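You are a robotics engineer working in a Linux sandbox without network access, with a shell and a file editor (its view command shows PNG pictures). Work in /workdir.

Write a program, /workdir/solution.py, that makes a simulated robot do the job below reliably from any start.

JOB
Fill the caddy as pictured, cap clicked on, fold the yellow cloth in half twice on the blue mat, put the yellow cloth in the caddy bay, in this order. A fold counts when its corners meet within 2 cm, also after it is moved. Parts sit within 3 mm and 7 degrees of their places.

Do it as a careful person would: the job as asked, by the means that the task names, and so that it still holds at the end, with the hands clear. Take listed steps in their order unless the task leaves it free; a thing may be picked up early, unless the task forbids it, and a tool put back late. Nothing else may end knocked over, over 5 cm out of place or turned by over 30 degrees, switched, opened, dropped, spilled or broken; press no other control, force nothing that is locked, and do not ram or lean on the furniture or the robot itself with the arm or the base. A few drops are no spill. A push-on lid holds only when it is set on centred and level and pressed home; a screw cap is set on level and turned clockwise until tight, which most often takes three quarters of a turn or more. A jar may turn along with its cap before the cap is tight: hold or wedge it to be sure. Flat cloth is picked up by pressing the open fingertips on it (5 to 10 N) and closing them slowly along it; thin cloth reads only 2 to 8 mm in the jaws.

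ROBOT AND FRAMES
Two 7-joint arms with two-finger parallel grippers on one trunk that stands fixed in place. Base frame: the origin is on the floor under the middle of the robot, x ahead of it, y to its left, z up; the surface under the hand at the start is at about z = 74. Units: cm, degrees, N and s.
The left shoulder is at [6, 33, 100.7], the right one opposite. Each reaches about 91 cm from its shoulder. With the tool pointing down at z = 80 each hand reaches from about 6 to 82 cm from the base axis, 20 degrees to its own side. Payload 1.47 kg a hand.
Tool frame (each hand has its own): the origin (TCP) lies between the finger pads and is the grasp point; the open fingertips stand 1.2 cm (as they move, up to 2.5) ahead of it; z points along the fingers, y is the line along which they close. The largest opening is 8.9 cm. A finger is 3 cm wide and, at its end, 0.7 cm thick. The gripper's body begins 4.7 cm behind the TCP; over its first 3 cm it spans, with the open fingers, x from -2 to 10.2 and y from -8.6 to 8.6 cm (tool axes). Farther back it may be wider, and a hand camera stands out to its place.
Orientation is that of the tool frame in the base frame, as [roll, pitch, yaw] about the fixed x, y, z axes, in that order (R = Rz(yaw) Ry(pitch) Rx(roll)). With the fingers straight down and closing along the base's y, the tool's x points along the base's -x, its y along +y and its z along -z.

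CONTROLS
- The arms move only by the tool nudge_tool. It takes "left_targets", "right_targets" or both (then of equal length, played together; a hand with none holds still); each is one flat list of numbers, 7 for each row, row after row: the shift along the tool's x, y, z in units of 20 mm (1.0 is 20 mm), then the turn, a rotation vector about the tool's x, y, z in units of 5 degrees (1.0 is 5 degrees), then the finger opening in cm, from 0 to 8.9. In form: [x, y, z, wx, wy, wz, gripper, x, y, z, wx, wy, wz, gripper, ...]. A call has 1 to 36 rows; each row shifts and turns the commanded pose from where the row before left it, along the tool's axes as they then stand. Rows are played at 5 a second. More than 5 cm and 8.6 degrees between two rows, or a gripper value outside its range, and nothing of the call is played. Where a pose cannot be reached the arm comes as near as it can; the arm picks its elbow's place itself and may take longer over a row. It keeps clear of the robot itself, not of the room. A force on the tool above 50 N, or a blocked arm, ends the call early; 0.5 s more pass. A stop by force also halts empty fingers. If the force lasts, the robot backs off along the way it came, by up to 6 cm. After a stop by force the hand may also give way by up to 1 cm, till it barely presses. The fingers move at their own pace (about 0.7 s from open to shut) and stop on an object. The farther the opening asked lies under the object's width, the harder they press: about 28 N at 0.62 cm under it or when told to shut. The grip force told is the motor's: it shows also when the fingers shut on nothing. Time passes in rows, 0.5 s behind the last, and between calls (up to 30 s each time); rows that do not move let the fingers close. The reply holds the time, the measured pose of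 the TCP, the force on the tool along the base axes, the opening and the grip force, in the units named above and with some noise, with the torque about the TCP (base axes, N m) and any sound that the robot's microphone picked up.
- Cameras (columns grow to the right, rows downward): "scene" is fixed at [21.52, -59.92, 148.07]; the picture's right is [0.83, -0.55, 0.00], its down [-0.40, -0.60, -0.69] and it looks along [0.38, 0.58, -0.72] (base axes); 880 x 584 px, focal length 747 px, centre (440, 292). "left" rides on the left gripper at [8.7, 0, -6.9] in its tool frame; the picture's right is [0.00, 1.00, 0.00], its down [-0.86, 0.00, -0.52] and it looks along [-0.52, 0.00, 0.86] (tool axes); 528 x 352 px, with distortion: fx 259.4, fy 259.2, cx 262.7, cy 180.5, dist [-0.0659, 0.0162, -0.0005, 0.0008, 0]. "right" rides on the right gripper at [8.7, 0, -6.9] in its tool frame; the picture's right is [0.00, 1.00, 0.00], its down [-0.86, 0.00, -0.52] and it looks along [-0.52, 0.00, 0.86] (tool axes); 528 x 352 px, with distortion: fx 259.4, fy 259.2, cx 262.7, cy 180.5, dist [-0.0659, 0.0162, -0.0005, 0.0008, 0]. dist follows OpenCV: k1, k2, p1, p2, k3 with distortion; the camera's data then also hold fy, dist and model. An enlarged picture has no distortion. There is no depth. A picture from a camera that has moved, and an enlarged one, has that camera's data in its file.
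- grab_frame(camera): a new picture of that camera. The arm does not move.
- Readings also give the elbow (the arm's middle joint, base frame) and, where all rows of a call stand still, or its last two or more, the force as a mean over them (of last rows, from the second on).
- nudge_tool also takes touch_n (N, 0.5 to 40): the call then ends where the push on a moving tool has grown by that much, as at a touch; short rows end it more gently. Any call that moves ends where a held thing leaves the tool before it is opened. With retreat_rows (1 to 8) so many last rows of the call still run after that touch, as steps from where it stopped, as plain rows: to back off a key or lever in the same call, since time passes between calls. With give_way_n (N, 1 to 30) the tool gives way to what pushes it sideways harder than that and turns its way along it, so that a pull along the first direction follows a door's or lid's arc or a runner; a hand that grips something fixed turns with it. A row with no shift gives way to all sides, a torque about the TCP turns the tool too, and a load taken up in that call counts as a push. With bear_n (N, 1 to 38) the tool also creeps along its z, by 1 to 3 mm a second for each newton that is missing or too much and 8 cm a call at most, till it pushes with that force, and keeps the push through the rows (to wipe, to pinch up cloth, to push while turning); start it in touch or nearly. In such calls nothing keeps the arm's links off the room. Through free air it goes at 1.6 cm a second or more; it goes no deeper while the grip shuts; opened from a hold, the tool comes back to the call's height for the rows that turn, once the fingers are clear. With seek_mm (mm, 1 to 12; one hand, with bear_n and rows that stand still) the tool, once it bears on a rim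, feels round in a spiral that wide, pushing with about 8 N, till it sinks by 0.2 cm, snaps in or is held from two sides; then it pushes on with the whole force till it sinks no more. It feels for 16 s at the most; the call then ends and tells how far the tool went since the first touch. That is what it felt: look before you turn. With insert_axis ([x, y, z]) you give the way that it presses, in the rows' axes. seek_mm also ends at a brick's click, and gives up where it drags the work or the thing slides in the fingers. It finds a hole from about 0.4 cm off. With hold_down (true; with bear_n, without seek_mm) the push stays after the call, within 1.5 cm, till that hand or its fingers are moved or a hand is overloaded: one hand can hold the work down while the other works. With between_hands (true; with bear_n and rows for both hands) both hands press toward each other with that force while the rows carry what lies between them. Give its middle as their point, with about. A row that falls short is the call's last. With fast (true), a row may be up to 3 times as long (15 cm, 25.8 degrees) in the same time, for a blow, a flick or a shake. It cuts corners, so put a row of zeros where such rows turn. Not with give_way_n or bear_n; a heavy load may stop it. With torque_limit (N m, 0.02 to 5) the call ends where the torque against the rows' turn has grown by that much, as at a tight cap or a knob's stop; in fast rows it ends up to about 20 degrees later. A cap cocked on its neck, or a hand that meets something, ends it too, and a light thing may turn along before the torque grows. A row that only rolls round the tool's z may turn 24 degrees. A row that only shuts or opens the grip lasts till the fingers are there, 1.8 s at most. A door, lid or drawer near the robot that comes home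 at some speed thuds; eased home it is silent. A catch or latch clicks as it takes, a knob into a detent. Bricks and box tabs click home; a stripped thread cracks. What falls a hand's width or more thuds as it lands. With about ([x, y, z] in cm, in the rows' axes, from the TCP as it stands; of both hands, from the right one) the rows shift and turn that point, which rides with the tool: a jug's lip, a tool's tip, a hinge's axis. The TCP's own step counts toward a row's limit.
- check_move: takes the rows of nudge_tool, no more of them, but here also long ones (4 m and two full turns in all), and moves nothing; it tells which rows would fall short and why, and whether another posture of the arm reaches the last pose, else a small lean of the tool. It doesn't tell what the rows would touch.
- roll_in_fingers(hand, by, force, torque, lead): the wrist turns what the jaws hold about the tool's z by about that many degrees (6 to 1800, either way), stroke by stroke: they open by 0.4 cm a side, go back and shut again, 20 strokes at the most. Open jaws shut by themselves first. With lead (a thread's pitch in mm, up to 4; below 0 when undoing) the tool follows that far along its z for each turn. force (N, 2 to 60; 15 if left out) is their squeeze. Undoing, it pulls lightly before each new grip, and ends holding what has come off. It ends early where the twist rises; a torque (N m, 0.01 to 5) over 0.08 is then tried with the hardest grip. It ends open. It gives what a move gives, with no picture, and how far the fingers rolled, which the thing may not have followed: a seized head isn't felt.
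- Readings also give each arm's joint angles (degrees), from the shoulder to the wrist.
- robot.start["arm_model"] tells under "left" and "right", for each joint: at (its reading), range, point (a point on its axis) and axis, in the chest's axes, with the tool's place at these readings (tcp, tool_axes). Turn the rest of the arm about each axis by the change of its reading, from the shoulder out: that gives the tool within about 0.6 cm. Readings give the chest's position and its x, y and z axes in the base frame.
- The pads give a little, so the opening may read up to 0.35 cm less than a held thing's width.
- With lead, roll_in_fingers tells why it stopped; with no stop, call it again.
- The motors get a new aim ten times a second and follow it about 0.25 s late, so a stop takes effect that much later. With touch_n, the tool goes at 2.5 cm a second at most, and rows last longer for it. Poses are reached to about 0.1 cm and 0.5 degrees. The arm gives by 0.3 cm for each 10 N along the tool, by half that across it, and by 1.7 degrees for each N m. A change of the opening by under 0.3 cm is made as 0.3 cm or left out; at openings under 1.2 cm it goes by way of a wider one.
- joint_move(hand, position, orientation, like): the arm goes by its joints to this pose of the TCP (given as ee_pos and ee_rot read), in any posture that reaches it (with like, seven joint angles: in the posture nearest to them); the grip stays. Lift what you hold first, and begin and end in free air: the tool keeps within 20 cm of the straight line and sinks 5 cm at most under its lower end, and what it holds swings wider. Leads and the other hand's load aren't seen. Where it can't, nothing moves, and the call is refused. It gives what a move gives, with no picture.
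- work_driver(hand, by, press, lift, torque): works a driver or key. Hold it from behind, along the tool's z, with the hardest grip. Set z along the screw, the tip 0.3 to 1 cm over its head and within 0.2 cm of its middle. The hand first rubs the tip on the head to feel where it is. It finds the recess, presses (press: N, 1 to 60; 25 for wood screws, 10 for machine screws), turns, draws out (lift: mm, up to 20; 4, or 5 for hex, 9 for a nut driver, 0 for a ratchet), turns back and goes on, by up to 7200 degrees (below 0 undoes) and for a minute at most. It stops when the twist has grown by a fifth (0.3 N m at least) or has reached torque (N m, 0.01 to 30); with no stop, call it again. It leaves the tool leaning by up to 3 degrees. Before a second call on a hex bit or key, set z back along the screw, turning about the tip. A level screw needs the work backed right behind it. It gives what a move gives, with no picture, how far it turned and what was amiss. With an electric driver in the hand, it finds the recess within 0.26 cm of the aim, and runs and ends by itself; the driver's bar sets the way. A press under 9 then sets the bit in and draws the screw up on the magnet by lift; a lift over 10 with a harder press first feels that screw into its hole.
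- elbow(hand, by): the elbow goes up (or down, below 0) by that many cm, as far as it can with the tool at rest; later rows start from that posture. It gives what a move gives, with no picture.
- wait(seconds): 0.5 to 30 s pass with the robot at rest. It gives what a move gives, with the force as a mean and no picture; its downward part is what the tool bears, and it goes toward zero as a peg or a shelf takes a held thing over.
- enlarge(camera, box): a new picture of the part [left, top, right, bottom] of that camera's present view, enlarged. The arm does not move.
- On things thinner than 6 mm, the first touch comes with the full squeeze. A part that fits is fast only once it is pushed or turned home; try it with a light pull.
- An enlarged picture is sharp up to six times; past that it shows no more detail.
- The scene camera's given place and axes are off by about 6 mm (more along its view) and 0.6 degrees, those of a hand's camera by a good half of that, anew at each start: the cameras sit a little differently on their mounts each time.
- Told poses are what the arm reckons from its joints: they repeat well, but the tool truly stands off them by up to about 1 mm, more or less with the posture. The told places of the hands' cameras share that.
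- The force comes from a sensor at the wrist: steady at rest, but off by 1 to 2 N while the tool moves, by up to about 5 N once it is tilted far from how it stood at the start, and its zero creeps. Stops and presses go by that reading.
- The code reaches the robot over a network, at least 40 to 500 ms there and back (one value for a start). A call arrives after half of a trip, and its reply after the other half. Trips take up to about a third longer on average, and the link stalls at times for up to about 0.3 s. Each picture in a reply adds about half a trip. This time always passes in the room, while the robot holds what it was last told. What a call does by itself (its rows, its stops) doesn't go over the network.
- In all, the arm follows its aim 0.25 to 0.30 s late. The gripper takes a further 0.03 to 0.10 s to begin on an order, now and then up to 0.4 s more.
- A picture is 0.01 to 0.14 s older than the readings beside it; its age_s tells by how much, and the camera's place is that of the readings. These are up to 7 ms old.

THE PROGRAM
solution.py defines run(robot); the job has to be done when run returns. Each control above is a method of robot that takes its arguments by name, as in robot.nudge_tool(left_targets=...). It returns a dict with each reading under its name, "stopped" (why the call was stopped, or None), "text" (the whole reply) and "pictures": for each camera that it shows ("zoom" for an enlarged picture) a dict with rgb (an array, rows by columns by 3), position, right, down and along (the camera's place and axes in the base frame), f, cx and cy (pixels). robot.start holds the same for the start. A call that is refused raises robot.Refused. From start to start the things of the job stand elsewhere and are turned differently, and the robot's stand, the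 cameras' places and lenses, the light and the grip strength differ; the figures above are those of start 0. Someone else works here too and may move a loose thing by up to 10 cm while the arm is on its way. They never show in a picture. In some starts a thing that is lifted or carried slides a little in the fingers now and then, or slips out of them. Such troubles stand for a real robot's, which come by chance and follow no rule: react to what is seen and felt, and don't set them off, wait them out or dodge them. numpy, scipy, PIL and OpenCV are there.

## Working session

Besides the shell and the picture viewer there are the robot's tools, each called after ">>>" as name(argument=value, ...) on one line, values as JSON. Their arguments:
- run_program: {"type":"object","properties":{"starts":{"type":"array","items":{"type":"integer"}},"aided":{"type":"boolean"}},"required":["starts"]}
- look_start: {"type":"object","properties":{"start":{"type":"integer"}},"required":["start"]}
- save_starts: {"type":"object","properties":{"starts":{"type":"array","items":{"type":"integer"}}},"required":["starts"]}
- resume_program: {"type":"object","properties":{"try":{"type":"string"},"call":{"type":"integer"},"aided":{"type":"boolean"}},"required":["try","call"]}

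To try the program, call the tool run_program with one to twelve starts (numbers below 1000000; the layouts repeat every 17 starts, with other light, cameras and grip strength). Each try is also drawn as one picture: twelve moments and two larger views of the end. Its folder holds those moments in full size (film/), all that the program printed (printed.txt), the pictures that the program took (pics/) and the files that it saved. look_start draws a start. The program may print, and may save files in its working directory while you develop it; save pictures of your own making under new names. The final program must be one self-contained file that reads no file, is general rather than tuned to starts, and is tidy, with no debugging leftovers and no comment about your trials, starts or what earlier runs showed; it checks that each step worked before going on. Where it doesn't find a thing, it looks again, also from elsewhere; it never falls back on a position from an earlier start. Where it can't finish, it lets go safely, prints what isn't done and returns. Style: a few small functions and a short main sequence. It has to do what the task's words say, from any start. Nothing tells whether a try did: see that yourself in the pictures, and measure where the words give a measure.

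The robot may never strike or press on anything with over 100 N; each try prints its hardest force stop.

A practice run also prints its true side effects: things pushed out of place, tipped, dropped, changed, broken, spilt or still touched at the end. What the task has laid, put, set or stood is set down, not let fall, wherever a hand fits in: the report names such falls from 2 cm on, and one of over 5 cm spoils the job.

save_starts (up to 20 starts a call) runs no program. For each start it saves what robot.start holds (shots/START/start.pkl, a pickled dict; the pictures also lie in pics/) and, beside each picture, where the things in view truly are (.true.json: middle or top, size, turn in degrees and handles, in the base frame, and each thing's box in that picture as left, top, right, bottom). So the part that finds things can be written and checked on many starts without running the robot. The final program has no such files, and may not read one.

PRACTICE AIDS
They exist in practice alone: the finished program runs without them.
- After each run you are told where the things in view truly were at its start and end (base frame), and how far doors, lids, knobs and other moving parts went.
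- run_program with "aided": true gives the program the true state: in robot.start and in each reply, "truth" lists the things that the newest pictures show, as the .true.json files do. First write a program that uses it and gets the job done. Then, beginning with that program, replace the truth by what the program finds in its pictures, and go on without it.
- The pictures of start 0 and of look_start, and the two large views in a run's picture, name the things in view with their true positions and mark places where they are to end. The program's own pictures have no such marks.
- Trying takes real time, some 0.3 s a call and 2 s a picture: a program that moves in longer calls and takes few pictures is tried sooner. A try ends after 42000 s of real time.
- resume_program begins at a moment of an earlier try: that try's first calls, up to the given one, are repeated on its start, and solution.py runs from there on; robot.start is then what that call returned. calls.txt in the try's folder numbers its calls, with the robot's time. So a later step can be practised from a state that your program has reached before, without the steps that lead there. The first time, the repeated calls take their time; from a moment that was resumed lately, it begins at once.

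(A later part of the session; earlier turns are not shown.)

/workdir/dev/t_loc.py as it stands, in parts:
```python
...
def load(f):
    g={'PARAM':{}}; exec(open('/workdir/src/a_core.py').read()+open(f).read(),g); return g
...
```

```bash
cd /workdir; show(){ echo "=== $1 $2"; awk -v a="$2" 'index($0,"DROP " a){f=1} f{print} f&&index($0,"END " a){exit}' runs/044_start$1/log.txt | grep -v "^SEATED.* 0 \[" | sed -E 's/array//g; s/([0-9]\.[0-9]{2})[0-9]+/\1/g; s/Grasp//g; s/lean=//g; s/yaw=//g; s/ +/ /g' | cut -c1-175 | sed -n "$3"; }; show 17 dust 14,45p; show 18 dust 3,22p; show 18 screen 1,14p; show 19 "spray cap" 3,26p; show 20 "spray cap" 3,22p
```

```text
=== 17 dust
 note dust brush [0.88 1.24] [47.16 8.91 75.15] [-0.77 0.64 0. ] [[43.9, 11.6, 75.2], -21.0, 89]
STAND dust brush 0.78 (140.53, ([ 23.16, -19.07])) (50.24, ([38.37, 46.13])) [42.46 12.78 77.26] [43.12 11.62 74.1 ]
 held 1.09 [-0.07 -0.08 -0.13] [-0.5 -0.4 0.5]
UPSET the part is not in the fingers [42.39 12.7 77.13] [[50.9, 7.9, 75.2], -115.0, 89]
 note dust brush [0.93 1.27] [54.57 5.64 75.15] [-0.85 0.52 0. ] [[50.9, 7.9, 75.2], -115.0, 89]
 note dust brush [0.88 1.24] [54.62 5.82 75.15] [-0.87 0.5 0. ] [[50.9, 7.9, 75.2], -115.0, 89]
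STAND dust brush 0.74 (150.13, ([ 26.02, -14.94])) (50.24, ([38.37, 46.13])) [49.34 8.86 77.26] [43.12 11.62 74.1 ]
 held 2.03 [-0.05 0.16 -0.07] [-0.7 -0.4 1. ]
 set down [0.13 0.03 0.12] 2.03 [[43.2, 11.6, 78.6], -145.0, 1]
 note dust brush [0. 0. 0. 0. 1.19 0.99] [43.17 11.78 74.1 ] [0. 0. 1.] [[43.3, 11.7, 78.6], -145.0, 0]
 note dust brush [0 0] [40.77 9.38 74.1 ] [0. 0. 1.] [[43.3, 11.7, 78.6], -145.0, 0]
 note dust brush [0. 0. 1.17 0.98] [43.18 11.72 74.1 ] [0. 0. 1.] [[43.3, 11.7, 78.6], -145.0, 0]
 note dust brush [0 0] [40.78 9.32 74.1 ] [0. 0. 1.] [[43.3, 11.7, 78.6], -145.0, 0]
 note dust brush [1.18 1.01] [43.2 11.75 74.1 ] [0. 0. 1.] [[43.3, 11.7, 78.6], -145.0, 0]
 note dust brush [0 0] [40.8 9.35 74.1 ] [0. 0. 1.] [[43.3, 11.7, 78.6], -145.0, 0]
 note dust brush [0. 0. 0. 0. 0.93 0.6 0. 0. 0. 0. 0. 0. 1.19 0.98] [43.23 11.76 74.1 ] [0. 0. 1.] [[43.3, 11.7, 78.6], -145.0, 0]
 note dust brush [0 0] [40.83 9.36 74.1 ] [0. 0. 1.] [[43.3, 11.7, 78.6], -145.0, 0]
END dust brush Stuck('the dust brush is not in its place') [[43.3, 11.7, 78.6], -145.0, 0]
=== 18 dust
UPSET dropped [ 51.32 -23.13 93.02] [[48.9, -28.5, 75.0], 77.0, 89]
 note dust brush [1.15 1.16] [ 44.67 -28.19 75.05] [ 1. -0.09 0. ] [[48.9, -28.5, 75.0], 77.0, 89]
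 note dust brush [0.96 1.06] [ 44.48 -28.04 75.05] [ 0.99 -0.1 0. ] [[48.9, -28.5, 75.0], 77.0, 89]
STAND dust brush -1.07 (174.13, ([-39.79, 4.09])) (140.57, ([-30.9, 25.4])) [ 50.89 -28.7 77.13] [38.38 6.38 75.15]
UPSET the hand met something [ 50.93 -28.65 84.74] [[48.9, -28.5, 75.0], 77.0, 89]
 note dust brush [1.03 1.11] [ 44.51 -28.1 75.05] [ 0.99 -0.1 0. ] [[48.9, -28.5, 75.0], 77.0, 89]
 note dust brush [0.98 0.99] [ 44.83 -27.64 75.05] [ 0.99 -0.16 0. ] [[48.9, -28.5, 75.0], 77.0, 89]
STAND dust brush -1.11 (170.66, ([-39.47, 6.49])) (140.57, ([-30.9, 25.4])) [ 51.19 -28.68 77.13] [38.38 6.38 75.15]
UPSET the hand met something [ 51.17 -28.65 84.74] [[48.9, -28.5, 75.0], 77.0, 89]
 note dust brush [0.98 1.14] [ 44.49 -28.07 75.05] [ 0.99 -0.12 0. ] [[48.9, -28.5, 75.0], 77.0, 89]
 note dust brush [0.95 1.08] [ 44.74 -28.12 75.05] [ 0.99 -0.1 0. ] [[48.9, -28.5, 75.0], 77.0, 89]
STAND dust brush -1.07 (174.13, ([-39.79, 4.09])) (140.57, ([-30.9, 25.4])) [ 51.16 -28.78 77.13] [38.38 6.38 75.15]
UPSET the hand met something [ 51.2 -28.8 84.6] [[48.9, -28.5, 75.0], 77.0, 89]
 note dust brush [0.95 1.24] [ 44.57 -28.09 75.05] [ 0.99 -0.11 0. ] [[48.9, -28.5, 75.0], 77.0, 89]
 note dust brush [0.96 1.05] [ 44.51 -28.02 75.05] [ 0.99 -0.12 0. ] [[48.9, -28.5, 75.0], 77.0, 89]
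STAND dust brush -1.10 (173.06, ([-39.71, 4.83])) (140.57, ([-30.9, 25.4])) [ 50.91 -28.8 77.13] [38.38 6.38 75.15]
UPSET the hand met something [ 50.91 -28.72 84.79] [[48.9, -28.5, 75.0], 77.0, 89]
 note dust brush [0.87 0.76 0.96 1.13] [ 44.44 -27.61 75.05] [ 0.99 -0.12 0. ] [[48.9, -28.5, 75.0], 77.0, 89]
 note dust brush [0.94 1.02] [ 44.77 -27.67 75.05] [ 0.99 -0.16 0. ] [[48.9, -28.5, 75.0], 77.0, 89]
STAND dust brush -1.10 (170.66, ([-39.47, 6.49])) (140.57, ([-30.9, 25.4])) [ 51.13 -28.71 77.13] [38.38 6.38 75.15]
=== 18 screen
DROP screen spray 0.89
 !! 694.4 heard: thud
UPSET dropped [ 57.76 -22.67 92.89] [[58.5, -15.6, 77.1], 3.0, 80]
 !! 703.1 right hand out of reach, approached as far as the arm can: row 15 (row 15: joint 6, 7 at its end (1 is at the shoulder); short by 0.2 cm and 5.0 degre
 !! 705.5 right hand out of reach, approached as far as the arm can: row 3 (row 3: joint 6, 7 at its end (1 is at the shoulder); short by 0.5 cm and 3.0 degrees
 !! 718.6 right hand out of reach, approached as far as the arm can: row 27 (row 27: joint 6, 7 at its end (1 is at the shoulder); short by 0.3 cm and 3.0 degre
 !! 728.0 right hand out of reach, approached as far as the arm can: row 9 (row 9: joint 6, 7 at its end (1 is at the shoulder); short by 0.8 cm and 3.0 degrees
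 note screen spray [0.65 1.01 0.92 1.08 0.94 1.18] [ 57.54 -10.08 76.1 ] [ 0.12 -0.99 0. ] [[58.5, -15.6, 77.1], 3.0, 80]
 !! 730.8 right hand out of reach, approached as far as the arm can: row 2 (row 2: joint 6, 7 at its end (1 is at the shoulder); short by 2.9 cm and 5.0 degrees
UPSET a hand fell short [ 55.16 -13.16 103.67] [[58.5, -15.6, 77.1], 3.0, 80]
 !! 741.6 right hand out of reach, approached as far as the arm can: row 15 (row 15: joint 6, 7 at its end (1 is at the shoulder); short by 0.2 cm and 5.0 degre
 !! 743.9 right hand out of reach, approached as far as the arm can: row 3 (row 3: joint 6, 7 at its end (1 is at the shoulder); short by 0.5 cm and 3.0 degrees
 note screen spray [0.92 1.12] [ 57.49 -10.56 76.1 ] [ 0.22 -0.98 0. ] [[58.5, -15.6, 77.1], 3.0, 80]
 !! 759.0 right hand out of reach, approached as far as the arm can: row 11 (row 11: joint 6, 7 at its end (1 is at the shoulder); short by 0.5 cm and 2.0 degre
=== 19 spray cap
UPSET dropped [ 61.73 -33.82 92.88] [[49.8, -35.8, 75.3], 62.0, 90]
 note spray cap [1.15 1.08] [ 49.93 -35.75 74. ] [0. 0. 1.] [[49.8, -35.8, 75.3], 62.0, 90]
 note spray cap [1.07 1.3 ] [ 50.93 -36.34 75.3 ] [-0.89 0.47 0. ] [[49.8, -35.8, 75.3], 62.0, 90]
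ENDS 338.28 387.90 [ 0.89 -0.47 -0. ]
STAND spray cap 0.82 (152.26, ([-0., 0.])) (-62.74, ([ 0., -0.])) [ 50.05 -35.88 76.74] [59.62 -5.38 75.4 ]
 held 2.52 [ 0.02 -0. 0.03] [ 0.1 -0.5 0.6]
 set down [-0.02 0. 0.02] 2.52 [[59.8, -5.7, 75.4], -153.0, 90]
 note spray cap [0.91 0.9 0.88 0.97 0.92 1.11] [59.73 -7.3 75.4 ] [-0.34 0.94 0. ] [[59.8, -5.7, 75.5], -153.0, 90]
 note spray cap [0.97 0.99] [59.47 -4.25 75.4 ] [ 0.27 -0.96 0. ] [[59.8, -5.7, 75.5], -153.0, 90]
ENDS 120.93 462.97 [-0.27 0.96 -0. ]
STAND spray cap 1.10 (105.59, ([-0., 0.])) (-62.74, ([ 0., -0.])) [59.96 -5.98 76.84] [59.62 -5.38 75.4 ]
 held 1.56 [ 0. 0.05 -0.04] [ 0.1 -1.2 0.9]
UPSET the part is not in the fingers [59.96 -5.93 76.8 ] [[51.4, -10.9, 75.4], -179.0, 91]
 note spray cap [0.93 1.02 0.9 1. 1.03 1.21] [51.31 -9.46 75.4 ] [ 0.05 -1. 0. ] [[51.4, -10.9, 75.4], -179.0, 91]
 note spray cap [0.98 1.13] [51.34 -9.39 75.4 ] [ 0.04 -1. 0. ] [[51.4, -10.9, 75.4], -179.0, 91]
ENDS 44.12 379.62 [-0.04 1. -0. ]
STAND spray cap 0.24 (-87.46, ([ 0.88, -19.98])) (117.25, ([-9.16, 17.78])) [ 51.38 -10.34 77.2 ] [59.62 -5.38 75.4 ]
 held 2.56 [ 0.04 0.05 -0.02] [ 0.2 -1. 0.9]
 !! 1019.7 stopped in row 1 (right hand): the held thing left the tool; the commanded pose is now the measured one
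 !! 1019.7 heard: thud, thud
UPSET stopped in row 1 (right hand): the held thing left the tool; the commanded pose is now the measured one [ 51.43 -10.31 93.04] [[48.0, 14.4, 75.5], -175.0, 90]
 note spray cap [0.73 0.86 0.79 0.89 0.86 0.9 0.75 0.99 0.75 0.88 0.79 0.84 0.9 0.9 ] [43.53 6.22 75.4 ] [-0.05 1. 0. ] [[47.7, 14.3, 75.5], -175.0, 90]
 note spray cap [0.57 1.07] [47.55 15.7 75.4 ] [ 0.09 -1. 0. ] [[47.7, 14.3, 75.5], -175.0, 90]
ENDS 130.84 447.00 [-0.09 1. -0. ]
=== 20 spray cap
UPSET dropped [ 55.68 -14.17 93.08] [[46.9, -18.3, 75.7], 41.0, 90]
SEATED spray cap 0.67 [-0.26 0.08 0. ] [ 57.2 -11.9 82.75] [[46.9, -18.3, 75.7], 41.0, 90] 479.3
 note spray cap [1.29 1.3 ] [ 47.83 -19.28 75.7 ] [-0.66 0.75 0. ] [[46.9, -18.3, 75.7], 41.0, 90]
 note spray cap [1.07 1.3 ] [ 47.89 -19.37 75.7 ] [-0.65 0.76 0. ] [[46.9, -18.3, 75.7], 41.0, 90]
ENDS 59.54 225.95 [ 0.65 -0.76 -0. ]
STAND spray cap 1.03 (130.4, ([-0., 0.])) (142.57, ([-0., 0.])) [ 46.72 -17.99 77.14] [32.88 2.12 75.4 ]
 held 2.6 [-0.02 0.01 0.06] [-0.1 0.1 -0.1]
 set down [-0.02 -0.02 0.08] 2.56 [[33.2, 1.8, 75.4], 54.0, 90]
 note spray cap [0.97 1. 0.9 0.97 1.03 1.02 0.71 0.86 0.8 0.94 0.89 1. 0.91 0.96] [33.55 2.51 74.1 ] [0. 0. 1.] [[33.6, 2.4, 75.5], -127.0, 90]
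 note spray cap [0.94 1.02] [32.75 1.65 75.4 ] [0.64 0.77 0. ] [[33.6, 2.4, 75.5], -127.0, 90]
ENDS 77.70 198.92 [0.64 0.77 0. ]
STAND spray cap 0.60 (230.39, ([19.12, 23.12])) (52.57, ([36.46, 47.65])) [32.6 1.46 77.25] [32.88 2.12 74.1 ]
 held 2.84 [-0.02 -0.01 -0.04] [ 0.1 0.1 -0.2]
 !! 604.5 right hand out of reach, approached as far as the arm can: row 4 (row 4: joint 5 at its end (1 is at the shoulder); short by 0.5 cm and 0.0 degrees)
 set down [0.09 0.19 0.88] 2.84 [[32.9, 2.2, 76.5], 52.0, 90]
 note spray cap [0.93 0.92 0.94 0.89 0.69 0.85 0.83 0.93 0.91 0.89 0.9 1.03 0.94 0.97] [33.41 1.65 75.4 ] [-0.76 0.65 0. ] [[32.5, 2.4, 75.5], 52.0, 90]
 note spray cap [0.95 0.96] [33.67 3.6 75.4 ] [-0.76 -0.65 0. ] [[32.5, 2.4, 75.5], 52.0, 90]
ENDS 98.02 211.66 [ 0.76 0.65 -0. ]
STAND spray cap 0.62 (220.53, ([22.8, 19.5])) (52.57, ([36.46, 47.65])) [31.36 1.62 77.25] [32.88 2.12 74.1 ]
 held 2.92 [-0.01 -0.02 0.06] [ 0.3 -0.3 -0.1]
```

```bash
cd /workdir; fmt(){ grep -v "^SEATED.* 0 \[" | sed -E 's/array//g; s/([0-9]\.[0-9]{2})[0-9]+/\1/g; s/Grasp//g; s/lean=//g; s/yaw=//g; s/ +/ /g; s/, approached as far as the arm can//; s/; the commanded pose.*one//; s/\(1 is at the shoulder\)//' | cut -c1-150; }; show(){ echo "=== $1 $2"; awk -v a="$2" -v b="$3" 'index($0,a){f=1} f{print} f&&index($0,b){exit}' runs/044_start$1/log.txt | fmt | sed -n "$4"; }; show 19 "END putty" "END swab" 2,16p; show 27 "DROP swab" "END swab" 2,22p; show 27 "OK screen" "END spray" 2,14p; show 25 "DROP putty" "END putty" 2,20p; show 33 "DROP swab" "END swab" 2,12p;  show 21 "DROP screen" "END screen" 2,9p
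```

```text
=== 19 END putty
 note swab tube [1.04 1.19] [ 51.15 -19.71 75.3 ] [ 0.37 -0.93 0. ] [[52.7, -23.7, 75.2], -158.0, 90]
 note swab tube [0.82 1.26] [ 51.15 -19.75 75.3 ] [ 0.37 -0.93 0. ] [[52.7, -23.7, 75.2], -158.0, 90]
STAND swab tube -0.76 (-68.53, ([ 7.32, -18.61])) (128.93, ([-12.57, 15.56])) [ 52.45 -23.05 77.1 ] [47.62 0.62 75.4 ]
UPSET the hand met something [ 52.47 -23.06 79.03] [[52.7, -23.7, 75.2], -158.0, 90]
 note swab tube [0.75 1.25] [ 51.09 -19.72 75.3 ] [ 0.38 -0.93 0. ] [[52.7, -23.7, 75.2], -158.0, 90]
 note swab tube [0.82 1.27] [ 51.16 -19.73 75.3 ] [ 0.37 -0.93 0. ] [[52.7, -23.7, 75.2], -158.0, 90]
STAND swab tube -0.78 (-68.53, ([ 7.32, -18.61])) (128.93, ([-12.57, 15.56])) [ 52.46 -23.03 77.1 ] [47.62 0.62 75.4 ]
UPSET the hand met something [ 52.48 -22.96 79.02] [[52.7, -23.7, 75.2], -158.0, 90]
 note swab tube [1.08 1.27] [ 51.24 -19.73 75.3 ] [ 0.37 -0.93 0. ] [[52.7, -23.7, 75.2], -158.0, 90]
 note swab tube [0.77 1.26] [ 51.12 -19.76 75.3 ] [ 0.38 -0.93 0. ] [[52.7, -23.7, 75.2], -158.0, 90]
STAND swab tube -0.78 (-67.73, ([ 7.58, -18.51])) (128.93, ([-12.57, 15.56])) [ 52.47 -23.05 77.1 ] [47.62 0.62 75.4 ]
UPSET the hand met something [ 52.51 -23.03 79.04] [[52.7, -23.7, 75.2], -158.0, 90]
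 note swab tube [0.93 1.22] [ 50.97 -19.84 75.3 ] [ 0.4 -0.92 0. ] [[52.7, -23.7, 75.2], -158.0, 90]
 note swab tube [0.84 1.27] [ 51.16 -19.72 75.3 ] [ 0.37 -0.93 0. ] [[52.7, -23.7, 75.2], -158.0, 90]
STAND swab tube -0.77 (-68.53, ([ 10.98, -27.92])) (128.93, ([-18.85, 23.34])) [ 52.31 -22.66 77.15] [47.62 0.62 75.4 ]
=== 27 DROP swab
 !! 251.1 heard: thud
UPSET dropped [ 52.2 -19.98 92.93] [[42.2, -23.1, 78.0], 81.0, 0]
 note swab tube [0.93 1.25] [ 45.06 -23.31 75.3 ] [ 0.78 -0.62 0. ] [[42.2, -23.1, 78.0], 81.0, 0]
 note swab tube [0.87 1.21] [ 45.05 -23.26 75.3 ] [ 0.78 -0.62 0. ] [[42.2, -23.1, 78.0], 81.0, 0]
STAND swab tube -1.82 (-38.66, ([ 0., -0.])) (137.77, ([-0., 0.])) [ 48.49 -26.01 76.74] [42.88 7.62 75.4 ]
UPSET the hand met something [ 48.55 -26.01 84.97] [[42.2, -23.1, 78.0], 81.0, 0]
 note swab tube [1.12 1.24] [ 45.09 -23.28 75.3 ] [ 0.78 -0.62 0. ] [[42.2, -23.1, 78.0], 81.0, 0]
 note swab tube [0.88 1.21] [ 45.04 -23.25 75.3 ] [ 0.78 -0.62 0. ] [[42.2, -23.1, 78.0], 81.0, 0]
STAND swab tube -1.82 (-38.66, ([ 0., -0.])) (137.77, ([-0., 0.])) [ 48.48 -26. 76.74] [42.88 7.62 75.4 ]
UPSET the hand met something [ 48.6 -25.99 84.98] [[42.2, -23.1, 78.0], 81.0, 0]
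 note swab tube [1.04 1.25] [ 45.11 -23.33 75.3 ] [ 0.78 -0.62 0. ] [[42.2, -23.1, 78.0], 81.0, 0]
 note swab tube [0.91 1.2 ] [ 45.06 -23.24 75.3 ] [ 0.78 -0.62 0. ] [[42.2, -23.1, 78.0], 81.0, 0]
STAND swab tube -1.82 (-38.66, ([ 0., -0.])) (137.77, ([-0., 0.])) [ 48.5 -25.99 76.74] [42.88 7.62 75.4 ]
UPSET the hand met something [ 48.64 -25.99 84.97] [[42.2, -23.1, 78.0], 81.0, 0]
 note swab tube [0.75 1.23] [ 44.97 -23.5 75.3 ] [ 0.79 -0.61 0. ] [[42.2, -23.1, 78.0], 81.0, 0]
 note swab tube [0.88 1.21] [ 45.04 -23.24 75.3 ] [ 0.78 -0.62 0. ] [[42.2, -23.1, 78.0], 81.0, 0]
STAND swab tube -1.82 (-38.66, ([ 0., -0.])) (137.77, ([-0., 0.])) [ 48.47 -25.99 76.74] [42.88 7.62 75.4 ]
UPSET the hand met something [ 48.49 -25.98 84.99] [[42.2, -23.1, 78.0], 81.0, 0]
 note swab tube [0.97 1.24] [ 45.19 -23.17 75.3 ] [ 0.76 -0.65 0. ] [[42.2, -23.1, 78.0], 81.0, 0]
 note swab tube [0.89 1.21] [ 45.06 -23.26 75.3 ] [ 0.78 -0.62 0. ] [[42.2, -23.1, 78.0], 81.0, 0]
STAND swab tube -1.82 (-38.66, ([ 0., -0.])) (137.77, ([-0., 0.])) [ 48.49 -26.01 76.74] [42.88 7.62 75.4 ]
=== 27 OK screen
 note spray cap [0.74 0.85 0.68 0.86 0.97 1. 0.78 0.91 0.81 0.89 0.63 0.86 0.81 0.85] [38.71 23.82 75.4 ] [-0.92 -0.38 0. ] [[23.9, 33.2, 2.0], 16.0, 
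 note spray cap [0.6 0.54] [37.23 21.78 74.1 ] [0. 0. 1.] [[23.9, 33.2, 2.0], 16.0, 163]
 note spray cap [0.68 0.94 0.95 0.98 0.78 0.86 0.78 0.88 0.68 0.92 0.76 0.85 0.72 0.89] [36.5 22.68 75.4 ] [1. 0.03 0. ] [[23.9, 33.2, 2.0], 16.0, 163
 note spray cap [0.57 0.6 ] [35.91 18.6 75.4 ] [ 1. -0.04 0. ] [[23.9, 33.2, 2.0], 16.0, 163]
 note spray cap [0.98 1.03 0.77 0.91 0.84 0.9 0.64 0.83 0.76 0.85 0.69 0.88 0.66 0.91] [36.36 23.39 75.4 ] [0.94 0.34 0. ] [[23.9, 33.2, 2.0], 16.0, 1
 note spray cap [0.52 0.53] [38.56 16.88 75.4 ] [-0.98 -0.18 0. ] [[23.9, 33.2, 2.0], 16.0, 163]
 note spray cap [0.78 0.87 0.79 0.84 0.62 0.88 0.81 0.84 0.76 0.88 0.7 0.86 0.97 0.99] [36.51 23.08 75.4 ] [0.83 0.56 0. ] [[23.9, 33.2, 2.0], 16.0, 1
 note spray cap [0.56 0.56] [37.39 24.16 74.1 ] [0. 0. 1.] [[23.9, 33.2, 2.0], 16.0, 163]
 note spray cap [0.81 0.9 0.64 0.89 0.81 0.84 0.68 0.9 0.68 0.86 0.94 1. 0.73 0.88] [38.85 25.18 75.4 ] [-0.83 -0.56 0. ] [[23.9, 33.2, 2.0], 16.0, 16
 note spray cap [0.62 0.57] [37.25 21.85 74.1 ] [0. 0. 1.] [[23.9, 33.2, 2.0], 16.0, 163]
 note spray cap [0.63 0.83 0.8 0.86 0.72 0.87 0.68 0.87 0.95 0.97 0.75 0.88 0.82 0.87] [36.51 23.26 75.4 ] [1. 0.07 0. ] [[23.9, 33.2, 2.0], 16.0, 163
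 note spray cap [0.59 0.56] [37.32 22.04 74.1 ] [0. 0. 1.] [[23.9, 33.2, 2.0], 16.0, 163]
 note spray cap [0.79 0.86 0.69 0.89 0.72 0.86 0.91 0.94 0.72 0.9 0.81 0.85 0.63 0.94] [36.88 -1.92 75.4 ] [1. 0.08 0. ] [[23.9, 33.2, 2.0], 16.0, 163
=== 25 DROP putty
 !! 60.1 heard: thud
UPSET dropped [ 69.16 -27.94 93.03] [[61.7, -31.3, 76.3], 102.0, 89]
 note putty pot [0. 0. 0.58 1.11] [ 63.73 -31.1 76.35] [-0.99 -0.16 0. ] [[61.7, -31.3, 76.3], 102.0, 89]
 note putty pot [0. 0.53] [ 63.48 -30.01 76.35] [-1. -0.07 0. ] [[61.7, -31.3, 76.3], 102.0, 89]
 note putty pot [0.61 1.13] [ 63.74 -31.06 76.35] [-0.99 -0.16 0. ] [[61.7, -31.3, 76.3], 102.0, 89]
 note putty pot [0. 0.71] [ 62.86 -30.09 76.35] [-0.84 -0.54 0. ] [[61.7, -31.3, 76.3], 102.0, 89]
 note putty pot [0. 1. 0. 0. 0. 1.16] [ 63.72 -30.95 76.35] [-0.98 -0.18 0. ] [[61.7, -31.3, 76.3], 102.0, 89]
 note putty pot [0. 0.63] [ 63.27 -30.27 76.35] [-0.97 -0.26 0. ] [[61.7, -31.3, 76.3], 102.0, 89]
 note putty pot [0. 0. 0. 1.16] [ 63.68 -30.99 76.35] [-0.98 -0.18 0. ] [[61.7, -31.3, 76.3], 102.0, 89]
 note putty pot [0. 0.7] [ 62.92 -30.07 76.35] [-0.84 -0.54 0. ] [[61.7, -31.3, 76.3], 102.0, 89]
 note putty pot [0. 1.18] [ 63.7 -31.01 76.35] [-0.98 -0.18 0. ] [[61.7, -31.3, 76.3], 102.0, 89]
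 note putty pot [0. 0.54] [ 63.48 -30.03 76.35] [-1. -0.07 0. ] [[61.7, -31.3, 76.3], 102.0, 89]
 note putty pot [0. 1.07 0. 0.79 0. 0. 0.55 1.1 ] [ 63.72 -31.07 76.35] [-0.99 -0.17 0. ] [[61.7, -31.3, 76.3], 102.0, 89]
 note putty pot [0. 0.54] [ 63.49 -30.07 76.35] [-1. -0.07 0. ] [[61.7, -31.3, 76.3], 102.0, 89]
 note putty pot [0. 0.93 0. 0. 0.63 1.13] [ 63.73 -31.07 76.35] [-0.98 -0.18 0. ] [[61.7, -31.3, 76.3], 102.0, 89]
 note putty pot [0. 0.54] [ 63.48 -30.09 76.35] [-1. -0.06 0. ] [[61.7, -31.3, 76.3], 102.0, 89]
 note putty pot [0. 0. 0.57 1.12] [ 63.73 -31.06 76.35] [-0.98 -0.18 0. ] [[61.7, -31.3, 76.3], 102.0, 89]
 note putty pot [0. 0.53] [ 63.47 -30.02 76.35] [-1. -0.07 0. ] [[61.7, -31.3, 76.3], 102.0, 89]
END putty pot Stuck('the putty pot is not in its place') [[61.7, -31.3, 76.3], 102.0, 89]
=== 33 DROP swab
 !! 137.0 heard: thud
UPSET dropped [57.69 -7.56 92.97] [[45.1, -12.3, 75.3], 44.0, 90]
 note swab tube [0.86 0.95 0.95 1.24] [ 48.03 -15.31 75.3 ] [-0.69 0.72 0. ] [[45.1, -12.3, 75.3], 44.0, 90]
 note swab tube [0.77 1.26] [ 48.02 -15.34 75.3 ] [-0.69 0.72 0. ] [[45.1, -12.3, 75.3], 44.0, 90]
STAND swab tube -0.81 (-46.13, ([ 20.79, -21.63])) (137.73, ([-22.2 , 20.18])) [ 44.11 -11.27 77.15] [48.38 13.62 75.4 ]
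UPSET the hand met something [ 44.1 -11.28 84.55] [[45.1, -12.3, 75.3], 44.0, 90]
 note swab tube [0.96 1.25] [ 48.08 -15.35 75.3 ] [-0.7 0.71 0. ] [[45.1, -12.3, 75.3], 44.0, 90]
 note swab tube [0.78 1.27] [ 48.07 -15.32 75.3 ] [-0.69 0.72 0. ] [[45.1, -12.3, 75.3], 44.0, 90]
STAND swab tube -0.82 (-46.13, ([ 20.79, -21.63])) (137.73, ([-22.2 , 20.18])) [ 44.16 -11.25 77.15] [48.38 13.62 75.4 ]
UPSET the hand met something [ 44.17 -11.21 84.5 ] [[45.1, -12.3, 75.3], 44.0, 90]
 note swab tube [0.95 1.24] [ 48.01 -15.26 75.3 ] [-0.69 0.72 0. ] [[45.1, -12.3, 75.3], 44.0, 90]
=== 21 DROP screen
 !! 427.7 heard: thud
UPSET dropped [ 55.69 -36.94 92.96] [[52.6, -38.1, 81.9], -79.0, 0]
 note screen spray [1.08 0.75] [ 51.41 -38.61 74. ] [0. 0. 1.] [[52.5, -38.1, 81.9], -79.0, 0]
 note screen spray [0.79 0. ] [ 52.65 -38.11 74.4 ] [0. 0. 1.] [[52.5, -38.1, 81.9], -79.0, 0]
 note screen spray [1.02 0. 1.11 0.94] [ 52.34 -40.01 74. ] [0. 0. 1.] [[52.5, -38.1, 81.9], -79.0, 0]
 note screen spray [0.74 0.55] [ 52.04 -38.41 74. ] [0. 0. 1.] [[52.5, -38.1, 81.9], -79.0, 0]
 note screen spray [1.04 0.93 1.17 1.02] [ 51.54 -39.86 74. ] [0. 0. 1.] [[52.5, -38.1, 81.9], -79.0, 0]
 note screen spray [0.81 0.5 ] [ 52.52 -38.16 74. ] [0. 0. 1.] [[52.5, -38.1, 81.9], -79.0, 0]
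```

```bash
cd /workdir; grep -l "left the tool" runs/0*/log.txt | sed 's/runs.//; s/.log.txt//' | tr '\n' ' '; echo; grep -h -c "left the tool" runs/04[34]*/log.txt | tr '\n' ' '; echo; grep "left the tool" runs/04[1-4]*/log.txt | grep '!!' | cut -c1-110
```

```text
010_start10 012_start2 014_start2 022_start0 031_start0 033_start3 034_start0 034_start8 041_start5 041_start8 042_start26 042_start28 043_start26 043_start28 043_start3 044_start19 044_start20 044_start21 044_start25 044_start33 
0 0 0 0 0 0 2 2 2 0 0 0 0 0 2 2 2 0 2 0 0 2 0 0 
runs/041_start5/log.txt:   !! 73.4 stopped in row 9 (right hand): the held thing left the tool; the commanded 
runs/041_start8/log.txt:   !! 104.1 stopped in row 3 (left hand): the held thing left the tool; the commanded 
runs/042_start26/log.txt:   !! 117.9 stopped in row 8 (right hand): the held thing left the tool; the commande
runs/042_start28/log.txt:   !! 188.7 stopped in row 10 (right hand): the held thing left the tool; the command
runs/043_start26/log.txt:   !! 131.2 stopped in row 1 (right hand): the held thing left the tool; the commande
runs/043_start28/log.txt:   !! 350.9 stopped in row 8 (right hand): the held thing left the tool; the commande
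runs/043_start3/log.txt:   !! 156.1 stopped in row 5 (right hand): the held thing left the tool; the commanded
runs/044_start19/log.txt:   !! 1019.7 stopped in row 1 (right hand): the held thing left the tool; the command
runs/044_start20/log.txt:   !! 369.4 stopped in row 4 (right hand): the held thing left the tool; the commande
runs/044_start21/log.txt:   !! 51.3 stopped in row 4 (right hand): the held thing left the tool; the commanded
runs/044_start25/log.txt:   !! 995.9 stopped in row 5 (right hand): the held thing left the tool; the commande
runs/044_start33/log.txt:   !! 707.7 stopped in row 5 (right hand): the held thing left the tool; the commande
```

```bash
cd /workdir; fmt(){ grep -v "^SEATED.* 0 \[" | sed -E 's/array//g; s/([0-9]\.[0-9]{2})[0-9]+/\1/g; s/Grasp//g; s/lean=//g; s/yaw=//g; s/ +/ /g; s/, approached as far as the arm can//; s/; the commanded pose.*one//; s/\(1 is at the shoulder\)//' | cut -c1-170; }; for r in 043_start3 044_start20 044_start21 044_start25 044_start33 042_start26 042_start28; do echo "== $r"; grep -B2 -A2 -m1 "left the tool" runs/$r/log.txt | fmt; done; grep -n -B3 -A3 "50 N\|force on the tool\|above 50" runs/044_start27/log.txt | fmt | head -20; echo; grep -n "OVER\|SEATED.*[1-9] \[" runs/044_start25/log.txt | fmt | head -20
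```

```text
== 043_start3
LOCATE screen spray [(1.06, ([ 35.48, -34.95, 74. ]), 0), (0.78, ([ 34.18, -32.14, 75.7 ]), -75), (1.02, ([ 35.58, -34.93, 74. ]), 0), (0.63, ([ 35.85, -34.52, 75.7 ]), -
 held 3.33 [ 0.1 0.01 -0.02] [ 0. -0.9 0.5]
 !! 156.1 stopped in row 5 (right hand): the held thing left the tool
UPSET stopped in row 5 (right hand): the held thing left the tool [ 35.49 -35. 91.84] [[35.2, -35.1, 79.3], -30.0, 0]
 note screen spray [1.06 0.55 1.05 0. 1.1 0.73] [ 35.32 -34.9 74. ] [0. 0. 1.] [[35.2, -35.1, 79.3], -30.0, 0]
== 044_start20
PLAN screen spray (1.2, (41.61, ([0., 0.]))) (1.16, (72.44, ([0., 0.]))) 6.8
 held 3.36 [ 0.01 -0.03 0.01] [-0.1 0. -0.2]
 !! 369.4 stopped in row 4 (right hand): the held thing left the tool
UPSET stopped in row 4 (right hand): the held thing left the tool [ 44.73 -25.07 92.93] [[45.1, -25.1, 79.7], -11.0, 1]
== 044_start21
PLAN putty pot (1.2, (49.04, ([0., 0.]))) (0.81, (41.34, ([0., 0.]))) 5.2
 held 4.67 [ 0. -0.04 0.08] [-0.4 -0.1 0.7]
 !! 51.3 stopped in row 4 (right hand): the held thing left the tool
UPSET stopped in row 4 (right hand): the held thing left the tool [ 62.23 -13.6 89.5 ] [[62.0, -13.6, 76.2], 92.0, 2]
== 044_start25
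STAND screen spray 0.97 (112.53, ([-3.83, 9.24])) (112.80, ([-3.88, 9.22])) [ 58.71 -11.27 77.01] [ 58.62 -10.88 75.8 ]
 held 3.32 [0.01 0.06 0.01] [-0.5 -0.4 0. ]
 !! 995.9 stopped in row 5 (right hand): the held thing left the tool
UPSET stopped in row 5 (right hand): the held thing left the tool [ 58.71 -11.2 87.8 ] [[58.4, -10.3, 75.9], -156.0, 90]
== 044_start33
PLAN screen spray (1.2, (77.57, ([0., 0.]))) (1.09, (14.01, ([0., 0.]))) 6.8
 held 3.36 [0.04 0.03 0.06] [0.2 0.1 0.4]
 !! 707.7 stopped in row 5 (right hand): the held thing left the tool
UPSET stopped in row 5 (right hand): the held thing left the tool [48.23 13.25 91.77] [[54.1, 12.0, 75.9], 78.0, 90]
== 042_start26
PICK dust brush 1.27 [ 37.07 -15.7 74. ] [[37.0, -15.8, 78.4], -107.0, 0]
 held 1.99 [-0.01 -0. 5.55] [ 0.4 -0.2 0. ]
 !! 117.9 stopped in row 8 (right hand): the held thing left the tool
 !! 117.9 heard: thud
UPSET stopped in row 8 (right hand): the held thing left the tool [ 42.81 -16.78 93.02] [[38.3, -10.8, 75.0], 143.0, 89]
== 042_start28
PICK spray cap 1.27 [ 55.14 -37.3 74. ] [[55.0, -37.2, 75.4], -67.0, 0]
 held 2.6 [-0.04 -0.04 3.27] [-0.1 1.2 0.8]
 !! 188.7 stopped in row 10 (right hand): the held thing left the tool
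 !! 188.7 heard: thud, thud
UPSET stopped in row 10 (right hand): the held thing left the tool [ 62.61 -33.28 93.04] [[30.7, -48.7, 3.0], -50.0, 176]
89- note swab tube [0.97 1.24] [ 45.19 -23.17 75.3 ] [ 0.76 -0.65 0. ] [[42.2, -23.1, 78.0], 81.0, 0]
90- note swab tube [0.89 1.21] [ 45.06 -23.26 75.3 ] [ 0.78 -0.62 0. ] [[42.2, -23.1, 78.0], 81.0, 0]
91-STAND swab tube -1.82 (-38.66, ([ 0., -0.])) (137.77, ([-0., 0.])) [ 48.49 -26.01 76.74] [42.88 7.62 75.4 ]
92: !! 439.4 stopped in row 16 (right hand): the force on the tool passed its limit at 50 N (the readings are from after th
93:UPSET stopped in row 16 (right hand): the force on the tool passed its limit at 50 N (the readings are from after the stop) [ 48.52 -26.14 86.1 ] [[42.2, -23.1, 78.0],
94-SEATED swab tube 0 [-0.9 -0.9 0. ] [ 69.28 -14.53 74.42] [[42.2, -23.1, 78.0], 81.0, 0] 445.7
95-SEATED swab tube 0 [-0.9 -0.9 0. ] [ 69.36 -14.53 74.45] [[42.2, -23.1, 78.0], 81.0, 0] 450.8
96-SEATED swab tube 0 [-0.9 -0.9 0. ] [ 69.32 -14.52 74.44] [[42.2, -23.1, 78.0], 81.0, 0] 454.0

61:OVER True [ 75.4 -17.99 -174.86 -0.01 -1.51] [[75.5, -17.9, 75.4], -175.0, 1] [[75.1, -27.7, 90.7], 158.0, 0] [ 75.04 -27.58 92.94]
63:SEATED swab tube 1.23 [0.04 0. 0. ] [ 75.03 -27.72 74.45] [[75.1, -27.7, 78.4], 158.0, 1] 376.4
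```

View /workdir/runs/044_start25/film.png

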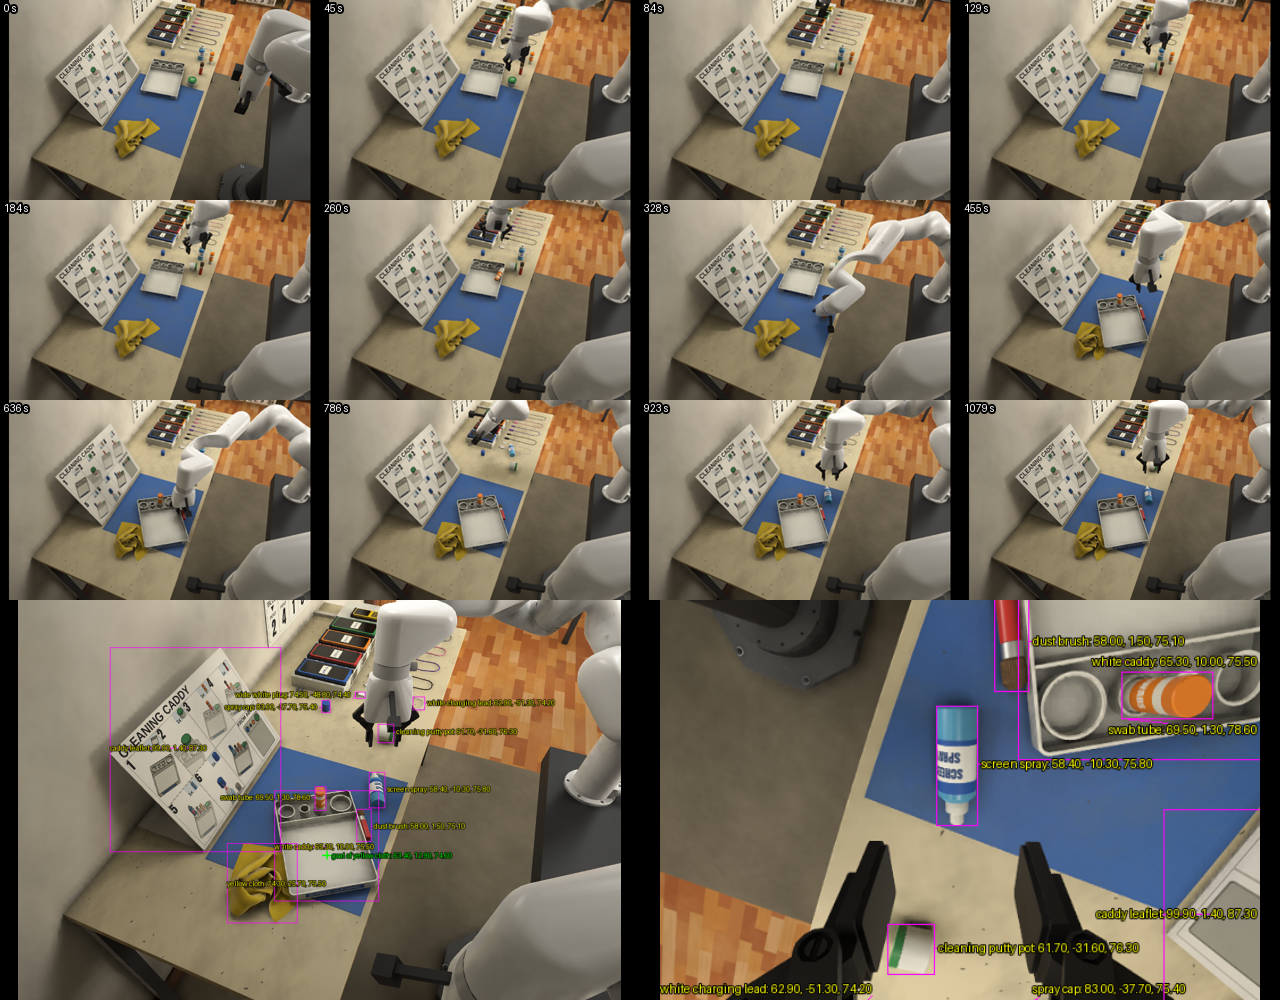

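```bash
cd /workdir; cat > tmp/crop2.py <<'E'
import sys,json,glob,cv2,numpy as np
ims=[]
for d,P,n,t0,t1 in eval(sys.argv[1]):
    P=np.array(P); got=[]
    calls=[l.split() for l in open(f'runs/{d}/calls.txt')]; times=[float(c[1]) for c in calls if c[3]=='grab_frame']
    for f,t in zip(sorted(glob.glob(f'runs/{d}/pics/*_right.png'))[1:],times):
        j=json.load(open(f[:-4]+'.json')); e=np.array(j['position'])-P
        if not t0<t<t1 or np.linalg.norm(e)>26: continue
        im=cv2.imread(f); A=np.array([j['right'],j['down'],j['along']]); s=A@-e; u=int(j['cx']+j['f']*s[0]/s[2]); v=int(j['cy']+j['f']*s[1]/s[2]); h=70
        if not(0<u<528 and 0<v<352): continue
        im=cv2.copyMakeBorder(im,200,200,200,200,cv2.BORDER_CONSTANT); c=cv2.resize(im[v+200-h:v+200+h,u+200-h:u+200+h],(280,280),interpolation=cv2.INTER_CUBIC)
        cv2.putText(c,d[4:]+' '+f[-13:-10],(2,12),0,0.45,(0,0,255),1); got.append(c)
    ims+=got[:n]
while len(ims)%4: ims.append(np.zeros_like(ims[0]))
cv2.imwrite('tmp/m.png',np.vstack([np.hstack(ims[i:i+4]) for i in range(0,len(ims),4)]))
E
python3 tmp/crop2.py "[('044_start17',[43.3,11.7,78],2,560,900),('044_start25',[61.7,-31.3,76.3],2,80,200),('044_start17',[36.1,-30.4,75.4],2,1300,1900),('044_start20',[32.8,2.2,75.5],2,600,900),('044_start19',[52.7,-23.7,75.2],1,100,300),('044_start5',[48.9,-16.3,75],1,250,450),('044_start18',[58.5,-15.6,77],1,700,820),('044_start21',[52.5,-38.1,80],1,430,570)]"
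```

```text
(no output)
```

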